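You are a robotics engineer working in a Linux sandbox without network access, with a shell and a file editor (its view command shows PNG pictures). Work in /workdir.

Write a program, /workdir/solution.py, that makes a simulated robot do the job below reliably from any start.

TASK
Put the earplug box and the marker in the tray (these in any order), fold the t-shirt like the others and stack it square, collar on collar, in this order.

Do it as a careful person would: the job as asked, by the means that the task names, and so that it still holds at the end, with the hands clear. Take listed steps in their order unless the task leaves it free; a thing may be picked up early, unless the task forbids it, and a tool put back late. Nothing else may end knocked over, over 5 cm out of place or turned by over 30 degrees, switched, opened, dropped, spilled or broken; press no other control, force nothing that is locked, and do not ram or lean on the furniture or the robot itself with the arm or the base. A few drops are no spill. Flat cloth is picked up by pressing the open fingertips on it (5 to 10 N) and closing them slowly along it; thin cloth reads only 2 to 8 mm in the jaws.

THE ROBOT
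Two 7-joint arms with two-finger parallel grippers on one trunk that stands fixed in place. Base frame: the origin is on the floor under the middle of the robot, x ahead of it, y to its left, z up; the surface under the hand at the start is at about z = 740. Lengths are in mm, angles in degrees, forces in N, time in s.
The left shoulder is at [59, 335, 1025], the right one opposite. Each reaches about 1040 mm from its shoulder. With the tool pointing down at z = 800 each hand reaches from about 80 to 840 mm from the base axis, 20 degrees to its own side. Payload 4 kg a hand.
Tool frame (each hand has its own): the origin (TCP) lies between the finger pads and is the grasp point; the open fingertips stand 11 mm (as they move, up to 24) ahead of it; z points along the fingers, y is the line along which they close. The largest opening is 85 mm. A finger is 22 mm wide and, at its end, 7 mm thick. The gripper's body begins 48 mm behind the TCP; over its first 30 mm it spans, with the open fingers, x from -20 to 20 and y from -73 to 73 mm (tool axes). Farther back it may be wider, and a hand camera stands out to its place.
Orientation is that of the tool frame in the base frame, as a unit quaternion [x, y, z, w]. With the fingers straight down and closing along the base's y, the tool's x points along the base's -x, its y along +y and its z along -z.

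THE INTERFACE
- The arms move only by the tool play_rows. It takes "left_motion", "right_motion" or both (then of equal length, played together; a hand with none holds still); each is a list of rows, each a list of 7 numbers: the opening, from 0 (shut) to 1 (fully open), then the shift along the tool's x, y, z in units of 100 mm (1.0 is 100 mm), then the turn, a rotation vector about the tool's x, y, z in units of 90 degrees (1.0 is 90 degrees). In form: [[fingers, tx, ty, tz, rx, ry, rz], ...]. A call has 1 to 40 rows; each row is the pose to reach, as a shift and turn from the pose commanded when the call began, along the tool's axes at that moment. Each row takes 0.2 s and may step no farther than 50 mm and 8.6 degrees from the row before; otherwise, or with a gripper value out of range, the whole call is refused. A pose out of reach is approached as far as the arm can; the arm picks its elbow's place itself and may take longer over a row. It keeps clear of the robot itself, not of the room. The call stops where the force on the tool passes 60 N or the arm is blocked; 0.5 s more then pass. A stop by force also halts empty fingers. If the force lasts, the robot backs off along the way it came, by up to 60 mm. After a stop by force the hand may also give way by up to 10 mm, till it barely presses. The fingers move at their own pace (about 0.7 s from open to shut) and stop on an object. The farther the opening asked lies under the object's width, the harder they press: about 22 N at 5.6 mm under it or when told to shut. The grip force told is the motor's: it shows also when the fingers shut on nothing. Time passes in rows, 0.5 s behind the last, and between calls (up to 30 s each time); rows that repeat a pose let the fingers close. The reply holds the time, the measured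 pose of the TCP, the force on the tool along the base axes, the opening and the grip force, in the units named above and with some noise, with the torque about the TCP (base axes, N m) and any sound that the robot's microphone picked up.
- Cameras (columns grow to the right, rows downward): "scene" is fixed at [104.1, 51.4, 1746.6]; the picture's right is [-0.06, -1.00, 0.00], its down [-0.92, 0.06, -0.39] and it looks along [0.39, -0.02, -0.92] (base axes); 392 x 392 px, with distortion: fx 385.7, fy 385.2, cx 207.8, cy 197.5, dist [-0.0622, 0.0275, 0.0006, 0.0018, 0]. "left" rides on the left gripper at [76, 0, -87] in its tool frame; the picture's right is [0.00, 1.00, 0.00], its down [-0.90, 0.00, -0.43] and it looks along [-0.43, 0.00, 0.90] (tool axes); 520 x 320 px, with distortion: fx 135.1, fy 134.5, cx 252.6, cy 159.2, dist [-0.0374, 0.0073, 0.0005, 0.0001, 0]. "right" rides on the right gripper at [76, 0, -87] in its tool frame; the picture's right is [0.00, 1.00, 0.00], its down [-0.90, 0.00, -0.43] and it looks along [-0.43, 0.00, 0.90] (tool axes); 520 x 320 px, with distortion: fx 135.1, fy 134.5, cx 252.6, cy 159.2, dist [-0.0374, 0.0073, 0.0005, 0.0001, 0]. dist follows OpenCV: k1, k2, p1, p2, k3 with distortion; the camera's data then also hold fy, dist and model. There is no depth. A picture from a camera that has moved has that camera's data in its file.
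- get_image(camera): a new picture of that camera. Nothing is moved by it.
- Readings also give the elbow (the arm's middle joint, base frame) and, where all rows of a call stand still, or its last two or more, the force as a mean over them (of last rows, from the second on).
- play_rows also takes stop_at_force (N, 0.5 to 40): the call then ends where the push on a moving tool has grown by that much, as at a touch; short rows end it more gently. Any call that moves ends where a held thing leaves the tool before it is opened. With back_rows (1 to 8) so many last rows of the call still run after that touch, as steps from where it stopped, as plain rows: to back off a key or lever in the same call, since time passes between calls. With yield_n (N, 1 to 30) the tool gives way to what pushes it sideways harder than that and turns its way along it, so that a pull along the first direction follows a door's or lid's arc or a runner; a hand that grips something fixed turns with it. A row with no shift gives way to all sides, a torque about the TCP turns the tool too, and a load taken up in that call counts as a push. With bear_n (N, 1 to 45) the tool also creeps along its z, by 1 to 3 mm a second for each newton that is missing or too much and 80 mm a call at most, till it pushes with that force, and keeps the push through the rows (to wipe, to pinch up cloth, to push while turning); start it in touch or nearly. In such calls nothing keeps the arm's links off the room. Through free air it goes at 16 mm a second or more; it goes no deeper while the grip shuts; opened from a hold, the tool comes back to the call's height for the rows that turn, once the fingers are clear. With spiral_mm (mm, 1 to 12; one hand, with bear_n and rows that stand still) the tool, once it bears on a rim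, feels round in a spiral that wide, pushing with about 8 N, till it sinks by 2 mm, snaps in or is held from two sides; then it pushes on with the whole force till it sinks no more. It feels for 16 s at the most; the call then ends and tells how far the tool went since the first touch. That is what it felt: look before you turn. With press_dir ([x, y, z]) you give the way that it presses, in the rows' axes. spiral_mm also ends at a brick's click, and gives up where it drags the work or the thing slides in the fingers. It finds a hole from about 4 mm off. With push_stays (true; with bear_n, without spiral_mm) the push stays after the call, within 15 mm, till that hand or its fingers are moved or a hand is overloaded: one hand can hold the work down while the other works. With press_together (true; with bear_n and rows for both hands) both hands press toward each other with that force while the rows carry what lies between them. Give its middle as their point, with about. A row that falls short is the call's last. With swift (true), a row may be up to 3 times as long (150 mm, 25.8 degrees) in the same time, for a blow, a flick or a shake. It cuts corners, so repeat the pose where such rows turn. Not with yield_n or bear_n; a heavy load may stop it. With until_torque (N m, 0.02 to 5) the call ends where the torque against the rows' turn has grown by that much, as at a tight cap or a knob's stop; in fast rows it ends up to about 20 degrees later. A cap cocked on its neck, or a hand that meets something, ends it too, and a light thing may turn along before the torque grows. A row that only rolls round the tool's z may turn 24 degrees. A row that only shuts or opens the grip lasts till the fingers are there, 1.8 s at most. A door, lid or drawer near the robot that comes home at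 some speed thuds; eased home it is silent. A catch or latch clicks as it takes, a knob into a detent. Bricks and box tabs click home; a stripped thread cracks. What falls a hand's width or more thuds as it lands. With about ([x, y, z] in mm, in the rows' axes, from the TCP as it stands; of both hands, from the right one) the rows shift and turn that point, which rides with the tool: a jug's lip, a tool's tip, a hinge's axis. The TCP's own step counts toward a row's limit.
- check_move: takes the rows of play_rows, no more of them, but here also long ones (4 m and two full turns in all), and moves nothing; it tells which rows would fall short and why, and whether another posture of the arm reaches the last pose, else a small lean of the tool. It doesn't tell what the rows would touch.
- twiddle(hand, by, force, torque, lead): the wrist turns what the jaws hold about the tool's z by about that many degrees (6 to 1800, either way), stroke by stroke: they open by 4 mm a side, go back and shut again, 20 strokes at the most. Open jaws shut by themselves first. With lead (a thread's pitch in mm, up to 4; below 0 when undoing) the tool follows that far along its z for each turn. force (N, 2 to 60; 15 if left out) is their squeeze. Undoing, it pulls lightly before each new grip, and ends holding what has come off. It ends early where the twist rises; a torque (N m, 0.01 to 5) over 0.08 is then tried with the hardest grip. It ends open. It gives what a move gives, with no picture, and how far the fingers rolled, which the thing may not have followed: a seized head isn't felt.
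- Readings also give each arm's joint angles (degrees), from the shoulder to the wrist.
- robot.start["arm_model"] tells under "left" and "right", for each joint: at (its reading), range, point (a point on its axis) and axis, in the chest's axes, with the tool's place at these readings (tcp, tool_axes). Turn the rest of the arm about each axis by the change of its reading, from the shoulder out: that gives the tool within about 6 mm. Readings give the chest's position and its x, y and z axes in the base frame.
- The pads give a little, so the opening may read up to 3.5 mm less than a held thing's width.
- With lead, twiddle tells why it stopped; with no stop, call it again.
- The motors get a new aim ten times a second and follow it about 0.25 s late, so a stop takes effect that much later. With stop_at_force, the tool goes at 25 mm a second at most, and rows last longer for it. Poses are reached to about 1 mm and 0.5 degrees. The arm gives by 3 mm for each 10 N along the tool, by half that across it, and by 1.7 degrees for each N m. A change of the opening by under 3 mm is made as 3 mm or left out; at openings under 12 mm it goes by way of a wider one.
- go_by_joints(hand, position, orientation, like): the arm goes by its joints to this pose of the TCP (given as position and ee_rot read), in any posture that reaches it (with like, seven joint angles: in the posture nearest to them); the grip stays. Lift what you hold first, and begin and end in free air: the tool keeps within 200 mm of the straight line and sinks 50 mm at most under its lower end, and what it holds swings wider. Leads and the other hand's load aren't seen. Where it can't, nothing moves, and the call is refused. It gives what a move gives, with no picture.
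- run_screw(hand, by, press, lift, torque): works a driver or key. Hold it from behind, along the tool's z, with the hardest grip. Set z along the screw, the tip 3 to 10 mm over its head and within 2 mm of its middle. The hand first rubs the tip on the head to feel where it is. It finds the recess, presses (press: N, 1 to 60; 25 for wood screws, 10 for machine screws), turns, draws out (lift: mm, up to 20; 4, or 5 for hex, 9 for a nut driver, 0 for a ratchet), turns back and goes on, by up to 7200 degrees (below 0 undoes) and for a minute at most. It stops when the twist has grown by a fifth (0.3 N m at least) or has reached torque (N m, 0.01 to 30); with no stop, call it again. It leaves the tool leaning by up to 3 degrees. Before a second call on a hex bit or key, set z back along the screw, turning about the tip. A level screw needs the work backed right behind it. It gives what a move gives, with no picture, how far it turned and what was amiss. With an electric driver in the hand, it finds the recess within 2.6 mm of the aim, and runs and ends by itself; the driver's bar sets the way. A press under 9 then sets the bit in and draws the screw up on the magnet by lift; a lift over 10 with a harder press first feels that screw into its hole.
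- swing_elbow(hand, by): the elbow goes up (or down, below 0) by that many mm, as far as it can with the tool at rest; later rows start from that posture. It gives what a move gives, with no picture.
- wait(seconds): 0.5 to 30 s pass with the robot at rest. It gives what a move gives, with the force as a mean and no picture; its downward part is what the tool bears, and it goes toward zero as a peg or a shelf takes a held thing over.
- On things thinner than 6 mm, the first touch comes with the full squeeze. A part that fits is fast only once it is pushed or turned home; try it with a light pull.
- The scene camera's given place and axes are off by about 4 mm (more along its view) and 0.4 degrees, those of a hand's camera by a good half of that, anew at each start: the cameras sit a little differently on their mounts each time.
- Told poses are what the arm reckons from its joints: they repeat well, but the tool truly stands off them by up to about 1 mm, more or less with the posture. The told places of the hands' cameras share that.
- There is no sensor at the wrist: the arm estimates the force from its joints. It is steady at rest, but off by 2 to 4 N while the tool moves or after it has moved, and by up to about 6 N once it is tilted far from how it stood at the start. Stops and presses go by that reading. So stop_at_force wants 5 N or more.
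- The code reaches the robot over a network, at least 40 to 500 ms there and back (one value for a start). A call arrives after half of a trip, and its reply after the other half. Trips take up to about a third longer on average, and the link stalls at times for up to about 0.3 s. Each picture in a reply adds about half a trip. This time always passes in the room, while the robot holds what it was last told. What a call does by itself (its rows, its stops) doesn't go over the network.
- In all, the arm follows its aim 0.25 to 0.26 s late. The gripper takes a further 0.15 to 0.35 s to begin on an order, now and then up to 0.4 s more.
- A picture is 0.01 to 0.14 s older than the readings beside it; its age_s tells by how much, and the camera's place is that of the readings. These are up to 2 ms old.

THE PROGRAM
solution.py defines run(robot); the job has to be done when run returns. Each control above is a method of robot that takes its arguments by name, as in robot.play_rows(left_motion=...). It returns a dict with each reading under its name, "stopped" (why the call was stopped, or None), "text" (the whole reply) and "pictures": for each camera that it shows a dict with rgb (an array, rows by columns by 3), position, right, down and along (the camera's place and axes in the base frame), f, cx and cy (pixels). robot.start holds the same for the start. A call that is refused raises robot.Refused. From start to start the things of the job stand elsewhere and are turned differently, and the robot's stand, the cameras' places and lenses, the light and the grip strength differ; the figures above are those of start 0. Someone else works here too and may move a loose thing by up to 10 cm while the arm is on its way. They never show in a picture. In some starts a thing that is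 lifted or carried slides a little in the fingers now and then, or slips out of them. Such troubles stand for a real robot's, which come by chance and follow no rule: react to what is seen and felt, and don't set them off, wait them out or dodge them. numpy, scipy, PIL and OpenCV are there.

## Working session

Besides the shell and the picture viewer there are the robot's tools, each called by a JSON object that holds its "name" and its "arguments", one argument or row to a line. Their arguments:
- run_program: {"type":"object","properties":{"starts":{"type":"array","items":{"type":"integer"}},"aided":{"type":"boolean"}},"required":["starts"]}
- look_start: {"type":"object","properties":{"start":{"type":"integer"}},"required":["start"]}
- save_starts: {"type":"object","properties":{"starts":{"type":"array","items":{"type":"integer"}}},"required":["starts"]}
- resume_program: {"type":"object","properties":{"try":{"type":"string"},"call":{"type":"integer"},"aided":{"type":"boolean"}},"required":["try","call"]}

Start 0 reads:
time_s: 0.0
left_position: [507.5, 194.4, 1018.4]
left_ee_rot: [0.0, 1.0, 0.0, 0.0]
left_wrist_force: [0.0, 0.0, 0.0]
left_torque: [0.0, 0.0, 0.0]
left_gripper_width: 85.0
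left_grasp_force: 0.1
left_joint angles: [-5.8, 27.2, -35.6, 81.6, 15.9, 76.2, 149.4]
left_elbow: [246.9, 356.0, 1400.9]
right_position: [499.6, -214.0, 977.2]
right_ee_rot: [0.0, 1.0, 0.0, -0.001]
right_wrist_force: [0.0, 0.0, 0.0]
right_torque: [0.0, 0.0, 0.0]
right_gripper_width: 85.0
right_grasp_force: 0.1
right_joint angles: [-16.6, 31.7, -49.8, 88.8, 25.0, 71.3, 142.8]
right_elbow: [266.0, -398.9, 1385.0]
chest position: [-0.1, 0.1, 1024.8]
chest axes: [[1.0, 0.0, 0.0], [0.0, 1.0, 0.0], [0.0, 0.0, 1.0]]
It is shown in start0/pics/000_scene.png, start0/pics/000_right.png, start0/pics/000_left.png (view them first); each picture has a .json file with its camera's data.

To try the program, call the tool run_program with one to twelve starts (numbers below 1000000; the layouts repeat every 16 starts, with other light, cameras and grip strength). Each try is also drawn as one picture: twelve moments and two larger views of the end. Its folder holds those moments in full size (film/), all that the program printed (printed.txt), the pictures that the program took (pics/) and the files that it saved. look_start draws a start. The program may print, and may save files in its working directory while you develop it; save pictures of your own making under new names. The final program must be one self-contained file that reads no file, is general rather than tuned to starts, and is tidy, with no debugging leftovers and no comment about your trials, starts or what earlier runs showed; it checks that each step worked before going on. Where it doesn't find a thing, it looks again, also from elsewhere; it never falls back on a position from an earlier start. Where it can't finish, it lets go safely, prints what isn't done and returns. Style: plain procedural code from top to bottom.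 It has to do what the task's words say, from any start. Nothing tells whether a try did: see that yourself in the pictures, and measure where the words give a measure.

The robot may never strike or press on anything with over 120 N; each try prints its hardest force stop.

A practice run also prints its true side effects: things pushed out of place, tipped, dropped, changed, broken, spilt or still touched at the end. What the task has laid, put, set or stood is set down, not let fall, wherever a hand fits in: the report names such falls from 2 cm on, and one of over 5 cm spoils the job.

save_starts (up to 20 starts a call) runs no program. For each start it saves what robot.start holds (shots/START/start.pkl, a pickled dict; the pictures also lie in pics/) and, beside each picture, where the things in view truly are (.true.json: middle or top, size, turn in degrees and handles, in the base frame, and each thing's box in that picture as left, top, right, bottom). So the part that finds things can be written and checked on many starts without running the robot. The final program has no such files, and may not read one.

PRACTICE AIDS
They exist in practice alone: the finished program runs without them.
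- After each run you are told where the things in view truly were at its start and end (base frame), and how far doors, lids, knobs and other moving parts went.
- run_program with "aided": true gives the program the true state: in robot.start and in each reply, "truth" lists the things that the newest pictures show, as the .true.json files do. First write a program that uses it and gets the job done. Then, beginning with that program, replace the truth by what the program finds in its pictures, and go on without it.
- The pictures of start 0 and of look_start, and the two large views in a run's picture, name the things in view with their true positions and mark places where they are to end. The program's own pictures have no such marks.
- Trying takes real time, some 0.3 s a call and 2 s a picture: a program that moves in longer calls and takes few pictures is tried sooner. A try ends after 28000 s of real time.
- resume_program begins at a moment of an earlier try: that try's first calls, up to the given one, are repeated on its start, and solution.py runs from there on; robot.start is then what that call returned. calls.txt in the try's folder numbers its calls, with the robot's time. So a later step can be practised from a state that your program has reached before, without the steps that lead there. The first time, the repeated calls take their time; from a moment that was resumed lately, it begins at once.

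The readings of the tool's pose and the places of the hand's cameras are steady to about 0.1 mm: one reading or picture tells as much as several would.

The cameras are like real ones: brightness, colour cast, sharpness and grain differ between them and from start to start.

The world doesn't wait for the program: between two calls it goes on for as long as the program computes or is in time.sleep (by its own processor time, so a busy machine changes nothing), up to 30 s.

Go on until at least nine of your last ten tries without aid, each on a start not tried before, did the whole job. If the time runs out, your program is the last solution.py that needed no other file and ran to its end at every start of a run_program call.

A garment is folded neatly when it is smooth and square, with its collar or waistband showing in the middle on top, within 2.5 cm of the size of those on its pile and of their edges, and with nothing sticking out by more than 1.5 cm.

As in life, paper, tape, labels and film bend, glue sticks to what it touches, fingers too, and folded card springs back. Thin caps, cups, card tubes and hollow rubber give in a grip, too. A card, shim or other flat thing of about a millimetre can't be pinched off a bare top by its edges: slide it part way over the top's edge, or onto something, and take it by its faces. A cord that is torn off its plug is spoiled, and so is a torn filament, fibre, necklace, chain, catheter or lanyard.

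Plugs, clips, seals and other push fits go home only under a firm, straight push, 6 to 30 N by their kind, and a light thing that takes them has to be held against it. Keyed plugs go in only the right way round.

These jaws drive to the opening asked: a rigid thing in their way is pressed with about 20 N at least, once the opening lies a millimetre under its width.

```bash
cd /workdir; ls -laR . | head -50; cat start0/pics/*.json; nproc; free -g; python3 -V; pip list 2>/dev/null
```

```text
.:
total 16
drwxr-xr-x  4 agent agent 4096 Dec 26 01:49 .
drwxr-xr-x 22 root  root  4096 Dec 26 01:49 ..
drwxr-xr-x  2 agent agent 4096 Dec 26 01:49 pics
drwxr-xr-x  3 agent agent 4096 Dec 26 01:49 start0

./pics:
total 8
drwxr-xr-x 2 agent agent 4096 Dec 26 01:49 .
drwxr-xr-x 4 agent agent 4096 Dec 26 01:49 ..

./start0:
total 12
drwxr-xr-x 3 agent agent 4096 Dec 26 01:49 .
drwxr-xr-x 4 agent agent 4096 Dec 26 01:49 ..
drwxr-xr-x 2 agent agent 4096 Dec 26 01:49 pics

./start0/pics:
total 704
drwxr-xr-x 2 agent agent   4096 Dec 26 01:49 .
drwxr-xr-x 3 agent agent   4096 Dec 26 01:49 ..
-rw-r--r-- 1 agent agent    271 Jan  1  1970 000_left.json
-rw-r--r-- 1 agent agent 215982 Jan  1  1970 000_left.png
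-rw-r--r-- 1 agent agent    272 Jan  1  1970 000_right.json
-rw-r--r-- 1 agent agent 251149 Jan  1  1970 000_right.png
-rw-r--r-- 1 agent agent    272 Jan  1  1970 000_scene.json
-rw-r--r-- 1 agent agent 226445 Jan  1  1970 000_scene.png
{"position": [432.7, 194.7, 1105.2], "right": [-0.0012, 1.0, 0.0001], "down": [0.9025, 0.0011, 0.4306], "along": [0.4306, 0.0006, -0.9025], "f": 135.1, "cx": 252.6, "cy": 159.2, "fy": 134.5, "dist": [-0.0374, 0.0073, 0.0005, 0.0001, 0], "model": "radial", "age_s": 0.049}{"position": [424.6, -214.3, 1064.8], "right": [-0.0007, 1.0, 0.0009], "down": [0.9034, 0.0002, 0.4288], "along": [0.4288, 0.0011, -0.9034], "f": 135.1, "cx": 252.6, "cy": 159.2, "fy": 134.5, "dist": [-0.0374, 0.0073, 0.0005, 0.0001, 0], "model": "radial", "age_s": 0.052}{"position": [104.1, 51.4, 1746.6], "right": [-0.0631, -0.998, 0.0], "down": [-0.919, 0.0581, -0.3898], "along": [0.3891, -0.0246, -0.9209], "f": 385.7, "cx": 207.8, "cy": 197.5, "fy": 385.2, "dist": [-0.0622, 0.0275, 0.0006, 0.0018, 0], "model": "radial", "age_s": 0.103}2
               total        used        free      shared  buff/cache   available
Mem:               3           0           3           0           0           3
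Swap:              0           0           0
Python 3.13.15
```

View /workdir/start0/pics/000_scene.png

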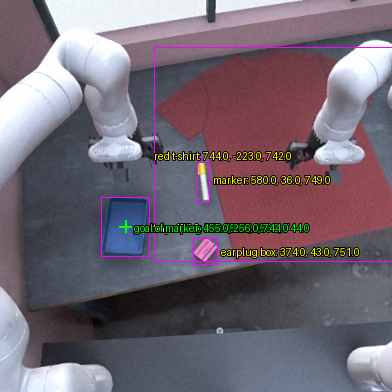

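View /workdir/start0/pics/000_right.png

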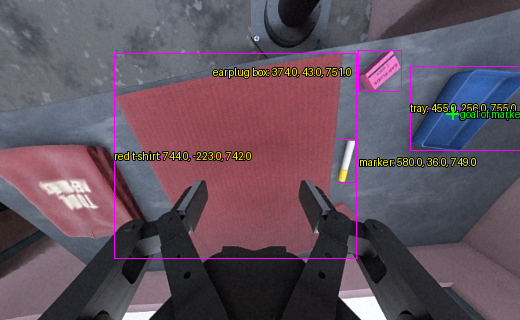

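View /workdir/start0/pics/000_left.png

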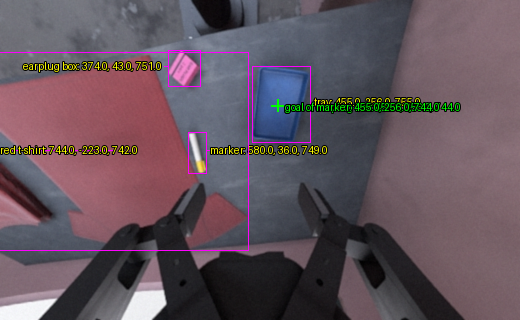

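{"name": "save_starts", "arguments": {
  "starts": [0,1,2,3,4,5,6,7,8,9,10,11,12,13,14,15]
}}

```text
shots/0: start.pkl, pics/000_scene.true.json, pics/000_right.true.json, pics/000_left.true.json
shots/1: start.pkl, pics/000_scene.true.json, pics/000_right.true.json, pics/000_left.true.json
shots/2: start.pkl, pics/000_scene.true.json, pics/000_right.true.json, pics/000_left.true.json
shots/3: start.pkl, pics/000_scene.true.json, pics/000_right.true.json, pics/000_left.true.json
shots/4: start.pkl, pics/000_scene.true.json, pics/000_right.true.json, pics/000_left.true.json
shots/5: start.pkl, pics/000_scene.true.json, pics/000_right.true.json, pics/000_left.true.json
shots/6: start.pkl, pics/000_scene.true.json, pics/000_right.true.json, pics/000_left.true.json
shots/7: start.pkl, pics/000_scene.true.json, pics/000_right.true.json, pics/000_left.true.json
shots/8: start.pkl, pics/000_scene.true.json, pics/000_right.true.json, pics/000_left.true.json
shots/9: start.pkl, pics/000_scene.true.json, pics/000_right.true.json, pics/000_left.true.json
shots/10: start.pkl, pics/000_scene.true.json, pics/000_right.true.json, pics/000_left.true.json
shots/11: start.pkl, pics/000_scene.true.json, pics/000_right.true.json, pics/000_left.true.json
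shots/12: start.pkl, pics/000_scene.true.json, pics/000_right.true.json, pics/000_left.true.json
shots/13: start.pkl, pics/000_scene.true.json, pics/000_right.true.json, pics/000_left.true.json
shots/14: start.pkl, pics/000_scene.true.json, pics/000_right.true.json, pics/000_left.true.json
shots/15: start.pkl, pics/000_scene.true.json, pics/000_right.true.json, pics/000_left.true.json
```

{"name": "look_start", "arguments": {
  "start": 1
}}

```text
time_s: 0.0
left_position: [418.2, 191.4, 1077.8]
left_ee_rot: [0.0, 1.0, 0.0, 0.0]
left_wrist_force: [0.0, 0.0, 0.0]
left_torque: [0.0, 0.0, 0.0]
left_gripper_width: 85.2
left_grasp_force: 0.0
left_joint angles: [-25.6, 20.7, -65.6, 87.9, 18.9, 83.5, 139.3]
left_elbow: [184.9, 400.1, 1420.2]
right_position: [506.7, -197.3, 1005.5]
right_ee_rot: [0.0, 1.0, -0.001, 0.001]
right_wrist_force: [0.0, 0.0, 0.0]
right_torque: [0.0, 0.0, 0.0]
right_gripper_width: 85.2
right_grasp_force: 0.0
right_joint angles: [-13.5, 31.4, -49.5, 83.3, 24.1, 76.4, 142.6]
right_elbow: [267.0, -388.0, 1387.0]
chest position: [-0.1, -0.0, 1024.7]
chest axes: [[1.0, 0.0, 0.0], [0.0, 1.0, 0.0], [0.0, 0.0, 1.0]]
pictures: runs/002_start1/pics/000_scene.png, runs/002_start1/pics/000_right.png, runs/002_start1/pics/000_left.png
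```

```bash
cd /workdir; ls shots/0 shots/0/pics; for i in 0 1; do for c in scene right left; do cat shots/$i/pics/000_$c.true.json; echo; done; done; python3 -c "
import pickle
d=pickle.load(open('shots/0/start.pkl','rb'))
for k,v in d.items():
    if k!='pictures': print(k,v)
print({k:(v if k!='rgb' else v.shape) for k,v in d['pictures']['scene'].items()})
"
python3 -c "
import cv2, numpy as np, scipy
print(cv2.__version__, np.__version__, scipy.__version__)
ims=[cv2.imread(f'shots/{i}/pics/000_scene.png') for i in range(16)]
cv2.imwrite('/tmp/m.png',np.vstack([np.hstack(ims[r*4:r*4+4]) for r in range(4)]))
ims=[np.hstack([cv2.imread(f'shots/{i}/pics/000_{c}.png') for c in ('right','left')]) for i in range(16)]
cv2.imwrite('/tmp/m2.png',np.vstack([np.hstack(ims[r*2:r*2+2]) for r in range(4)]))
cv2.imwrite('/tmp/m3.png',np.vstack([np.hstack(ims[r*2:r*2+2]) for r in range(4,8)]))
"; python3 -m pip list 2>/dev/null; ls $(python3 -c "import numpy,os;print(os.path.dirname(os.path.dirname(numpy.__file__)))")
```

```text
shots/0:
pics
start.pkl

shots/0/pics:
000_left.json
000_left.png
000_left.true.json
000_right.json
000_right.png
000_right.true.json
000_scene.json
000_scene.png
000_scene.true.json
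{"time_s": 0.0, "things": [{"name": "earplug box", "centre": [374.0, 43.0, 751.0], "size": [55.0, 40.0, 22.0], "yaw": -43.0, "tilt": 0, "foot_top_z": [740.0, 762.0], "box": [193, 238, 217, 264]}, {"name": "tray inside", "top": [455.0, 256.0, 744.0], "size": [100.0, 150.0], "yaw": -96.0}, {"name": "marker", "centre": [580.0, 36.0, 749.0], "size": [120.0, 18.0, 18.0], "yaw": 4.0, "tilt": 11, "foot_top_z": [738.0, 759.0], "box": [197, 162, 209, 202]}, {"name": "red t-shirt", "centre": [744.0, -223.0, 742.0], "corners": [[342.0, -35.0, 742.0], [420.0, -526.0, 742.0], [973.0, -563.0, 742.0], [856.0, 171.0, 742.0]], "top_z": 746.0, "own_corners": [[420.0, -526.0, 742.0], [342.0, -35.0, 742.0], [867.0, 163.0, 741.0], [980.0, -552.0, 741.0]], "lies_open": 1.0, "neck": [1053.0, -174.0, 742.0], "box": [154, 47, 407, 261]}, {"name": "tray", "centre": [455.0, 256.0, 755.0], "size": [110.0, 160.0, 30.0], "yaw": -96.0, "tilt": 0, "foot_top_z": [740.0, 770.0], "box": [101, 197, 149, 256]}]}
{"time_s": 0.0, "things": [{"name": "earplug box", "centre": [374.0, 43.0, 751.0], "size": [55.0, 40.0, 22.0], "yaw": -43.0, "tilt": 0, "foot_top_z": [740.0, 762.0], "box": [358, 50, 401, 91]}, {"name": "tray inside", "top": [455.0, 256.0, 744.0], "size": [100.0, 150.0], "yaw": -96.0}, {"name": "marker", "centre": [580.0, 36.0, 749.0], "size": [120.0, 18.0, 18.0], "yaw": 4.0, "tilt": 11, "foot_top_z": [738.0, 759.0], "box": [337, 139, 355, 182]}, {"name": "red t-shirt", "centre": [744.0, -223.0, 742.0], "corners": [[342.0, -35.0, 742.0], [420.0, -526.0, 742.0], [973.0, -563.0, 742.0], [856.0, 171.0, 742.0]], "top_z": 746.0, "own_corners": [[420.0, -526.0, 742.0], [342.0, -35.0, 742.0], [867.0, 163.0, 741.0], [980.0, -552.0, 741.0]], "lies_open": 1.0, "neck": [1053.0, -174.0, 742.0], "box": [114, 53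, 356, 258]}, {"name": "tray", "centre": [455.0, 256.0, 755.0], "size": [110.0, 160.0, 30.0], "yaw": -96.0, "tilt": 0, "foot_top_z": [740.0, 770.0], "box": [410, 66, 525, 150]}]}
{"time_s": 0.0, "things": [{"name": "earplug box", "centre": [374.0, 43.0, 751.0], "size": [55.0, 40.0, 22.0], "yaw": -43.0, "tilt": 0, "foot_top_z": [740.0, 762.0], "box": [168, 50, 200, 86]}, {"name": "tray inside", "top": [455.0, 256.0, 744.0], "size": [100.0, 150.0], "yaw": -96.0}, {"name": "marker", "centre": [580.0, 36.0, 749.0], "size": [120.0, 18.0, 18.0], "yaw": 4.0, "tilt": 11, "foot_top_z": [738.0, 759.0], "box": [188, 132, 206, 173]}, {"name": "red t-shirt", "centre": [744.0, -223.0, 742.0], "corners": [[342.0, -35.0, 742.0], [420.0, -526.0, 742.0], [973.0, -563.0, 742.0], [856.0, 171.0, 742.0]], "top_z": 746.0, "own_corners": [[420.0, -526.0, 742.0], [342.0, -35.0, 742.0], [867.0, 163.0, 741.0], [980.0, -552.0, 741.0]], "lies_open": 1.0, "neck": [1053.0, -174.0, 742.0], "box": [-21, 52, 248, 250]}, {"name": "tray", "centre": [455.0, 256.0, 755.0], "size": [110.0, 160.0, 30.0], "yaw": -96.0, "tilt": 0, "foot_top_z": [740.0, 770.0], "box": [252, 66, 310, 142]}]}
{"time_s": 0.0, "things": [{"name": "earplug box", "centre": [321.0, 70.0, 751.0], "size": [55.0, 40.0, 22.0], "yaw": -39.0, "tilt": 0, "foot_top_z": [740.0, 762.0], "box": [202, 240, 218, 260]}, {"name": "tray inside", "top": [381.0, 245.0, 744.0], "size": [100.0, 150.0], "yaw": -95.0}, {"name": "marker", "centre": [447.0, 79.0, 749.0], "size": [120.0, 18.0, 18.0], "yaw": 16.0, "tilt": 11, "foot_top_z": [738.0, 759.0], "box": [170, 205, 202, 233]}, {"name": "red t-shirt", "centre": [694.0, -223.0, 742.0], "corners": [[292.0, -35.0, 742.0], [370.0, -526.0, 742.0], [923.0, -563.0, 742.0], [806.0, 171.0, 742.0]], "top_z": 746.0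, "own_corners": [[370.0, -526.0, 742.0], [292.0, -35.0, 742.0], [817.0, 163.0, 741.0], [930.0, -552.0, 741.0]], "lies_open": 1.0, "neck": [1003.0, -174.0, 742.0], "box": [117, 36, 347, 240]}, {"name": "tray", "centre": [381.0, 245.0, 755.0], "size": [110.0, 160.0, 30.0], "yaw": -95.0, "tilt": 0, "foot_top_z": [740.0, 770.0], "box": [123, 236, 178, 297]}]}
{"time_s": 0.0, "things": [{"name": "earplug box", "centre": [321.0, 70.0, 751.0], "size": [55.0, 40.0, 22.0], "yaw": -39.0, "tilt": 0, "foot_top_z": [740.0, 762.0], "box": [365, 11, 411, 59]}, {"name": "tray inside", "top": [381.0, 245.0, 744.0], "size": [100.0, 150.0], "yaw": -95.0}, {"name": "marker", "centre": [447.0, 79.0, 749.0], "size": [120.0, 18.0, 18.0], "yaw": 16.0, "tilt": 11, "foot_top_z": [738.0, 759.0], "box": [361, 75, 376, 129]}, {"name": "red t-shirt", "centre": [694.0, -223.0, 742.0], "corners": [[292.0, -35.0, 742.0], [370.0, -526.0, 742.0], [923.0, -563.0, 742.0], [806.0, 171.0, 742.0]], "top_z": 746.0, "own_corners": [[370.0, -526.0, 742.0], [292.0, -35.0, 742.0], [817.0, 163.0, 741.0], [930.0, -552.0, 741.0]], "lies_open": 1.0, "neck": [1003.0, -174.0, 742.0], "box": [105, 19, 357, 249]}, {"name": "tray", "centre": [381.0, 245.0, 755.0], "size": [110.0, 160.0, 30.0], "yaw": -95.0, "tilt": 0, "foot_top_z": [740.0, 770.0], "box": [407, 7, 532, 114]}]}
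{"time_s": 0.0, "things": [{"name": "earplug box", "centre": [321.0, 70.0, 751.0], "size": [55.0, 40.0, 22.0], "yaw": -39.0, "tilt": 0, "foot_top_z": [740.0, 762.0], "box": [196, 72, 222, 101]}, {"name": "tray inside", "top": [381.0, 245.0, 744.0], "size": [100.0, 150.0], "yaw": -95.0}, {"name": "marker", "centre": [447.0, 79.0, 749.0], "size": [120.0, 18.0, 18.0], "yaw": 16.0, "tilt": 11, "foot_top_z": [738.0, 759.0], "box": [207, 112, 228, 151]}, {"name": "red t-shirt", "centre": [694.0, -223.0, 742.0], "corners": [[292.0, -35.0, 742.0], [370.0, -526.0, 742.0], [923.0, -563.0, 742.0], [806.0, 171.0, 742.0]], "top_z": 746.0, "own_corners": [[370.0, -526.0, 742.0], [292.0, -35.0, 742.0], [817.0, 163.0, 741.0], [930.0, -552.0, 741.0]], "lies_open": 1.0, "neck": [1003.0, -174.0, 742.0], "box": [16, 76, 250, 243]}, {"name": "tray", "centre": [381.0, 245.0, 755.0], "size": [110.0, 160.0, 30.0], "yaw": -95.0, "tilt": 0, "foot_top_z": [740.0, 770.0], "box": [251, 76, 298, 140]}]}
stopped None
text time_s: 0.0
left_position: [507.5, 194.4, 1018.4]
left_ee_rot: [0.0, 1.0, 0.0, 0.0]
left_wrist_force: [0.0, 0.0, 0.0]
left_torque: [0.0, 0.0, 0.0]
left_gripper_width: 85.0
left_grasp_force: 0.1
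left_joint angles: [-5.8, 27.2, -35.6, 81.6, 15.9, 76.2, 149.4]
left_elbow: [246.9, 356.0, 1400.9]
right_position: [499.6, -214.0, 977.2]
right_ee_rot: [0.0, 1.0, 0.0, -0.001]
right_wrist_force: [0.0, 0.0, 0.0]
right_torque: [0.0, 0.0, 0.0]
right_gripper_width: 85.0
right_grasp_force: 0.1
right_joint angles: [-16.6, 31.7, -49.8, 88.8, 25.0, 71.3, 142.8]
right_elbow: [266.0, -398.9, 1385.0]
chest position: [-0.1, 0.1, 1024.8]
chest axes: [[1.0, 0.0, 0.0], [0.0, 1.0, 0.0], [0.0, 0.0, 1.0]]
time_s 0.0
left_position [507.5, 194.4, 1018.4]
left_ee_rot [0.0, 1.0, 0.0, 0.0]
left_wrist_force [0.0, 0.0, 0.0]
left_torque [0.0, 0.0, 0.0]
left_gripper_width 85.0
left_grasp_force 0.1
left_joint angles [-5.8, 27.2, -35.6, 81.6, 15.9, 76.2, 149.4]
left_elbow [246.9, 356.0, 1400.9]
right_position [499.6, -214.0, 977.2]
right_ee_rot [0.0, 1.0, 0.0, -0.001]
right_wrist_force [0.0, 0.0, 0.0]
right_torque [0.0, 0.0, 0.0]
right_gripper_width 85.0
right_grasp_force 0.1
right_joint angles [-16.6, 31.7, -49.8, 88.8, 25.0, 71.3, 142.8]
right_elbow [266.0, -398.9, 1385.0]
chest position [-0.1, 0.1, 1024.8]
chest axes [[1.0, 0.0, 0.0], [0.0, 1.0, 0.0], [0.0, 0.0, 1.0]]
arm_model {'left': {'at': [-5.84, 27.2, -35.64, 81.62, 15.9, 76.21, 149.43], 'range': [[-175.0, 175.0], [-126.0, 126.0], [-175.0, 175.0], [2.0, 145.0], [-175.0, 175.0], [-117.0, 117.0], [-175.0, 175.0]], 'point': [[60.0, 330.0, -128.4], [59.5, 335.3, 0.0], [154.5, 351.5, 187.1], [247.4, 355.8, 375.9], [418.9, 247.3, 328.0], [507.4, 194.8, 302.9], [507.4, 194.6, 135.4]], 'axis': [[0.0, 0.0, -1.0], [-0.1017, 0.9948, 0.0], [0.4548, 0.0465, 0.8894], [0.4329, 0.8612, -0.2664], [0.8363, -0.494, -0.2378], [0.5085, 0.8611, -0.0004], [0.0004, -0.0006, -1.0]], 'slides': [False, False, False, False, False, False, False], 'tcp': [507.5, 194.5,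 -6.6], 'tool_axes': [[-1.0, -0.0001, -0.0004], [-0.0001, 1.0, -0.0006], [0.0004, -0.0006, -1.0]]}, 'right': {'at': [-16.55, 31.71, -49.76, 88.81, 25.01, 71.3, 142.84], 'range': [[-175.0, 175.0], [-126.0, 126.0], [-175.0, 175.0], [2.0, 145.0], [-175.0, 175.0], [-117.0, 117.0], [-175.0, 175.0]], 'point': [[60.0, -330.0, -128.4], [58.5, -335.2, 0.0], [162.6, -372.8, 179.0], [265.8, -399.1, 360.5], [420.3, -274.8, 296.0], [500.1, -214.1, 261.9], [499.8, -214.0, 94.4]], 'axis': [[0.0, 0.0, 1.0], [0.2849, 0.9586, 0.0], [-0.5038, 0.1497, -0.8507], [-0.4384, 0.8043, 0.4012], [-0.7545, -0.5719, 0.3219], [-0.6038, 0.7972, 0.001], [0.0017, 0.0, 1.0]], 'slides': [False, False, False, False, False, False, False], 'tcp': [499.5, -214.0, -47.6], 'tool_axes': [[-1.0, 0.0003, 0.0017], [0.0003, 1.0, 0.0], [-0.0017, 0.0, -1.0]]}}
{'position': array([ 104.1,   51.4, 1746.6]), 'right': array([-0.0631, -0.998 ,  0.    ]), 'down': array([-0.919 ,  0.0581, -0.3898]), 'along': array([ 0.3891, -0.0246, -0.9209]), 'f': 385.7, 'cx': 207.8, 'cy': 197.5, 'fy': 385.2, 'dist': array([-0.0622,  0.0275,  0.0006,  0.0018,  0.    ]), 'model': 'radial', 'age_s': 0.103, 'rgb': (392, 392, 3)}
4.12.0 2.3.5 1.16.1
OpenGL
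PIL
__pycache__
absl
absl_py-2.2.2.dist-info
etils
etils-1.12.0.dist-info
fsspec
fsspec-2024.12.0.dist-info
glfw
glfw-2.10.0.dist-info
importlib_resources
importlib_resources-6.4.4.dist-info
mujoco
mujoco-3.10.0.dist-info
mujoco.libs
numpy
numpy-2.3.5.dist-info
numpy.libs
pillow-12.3.0.dist-info
pillow.libs
pyopengl-3.1.10.dist-info
scipy
scipy-1.16.1.dist-info
scipy.libs
typing_extensions-4.15.0.dist-info
typing_extensions.py
zipp
zipp-3.21.0.dist-info
```

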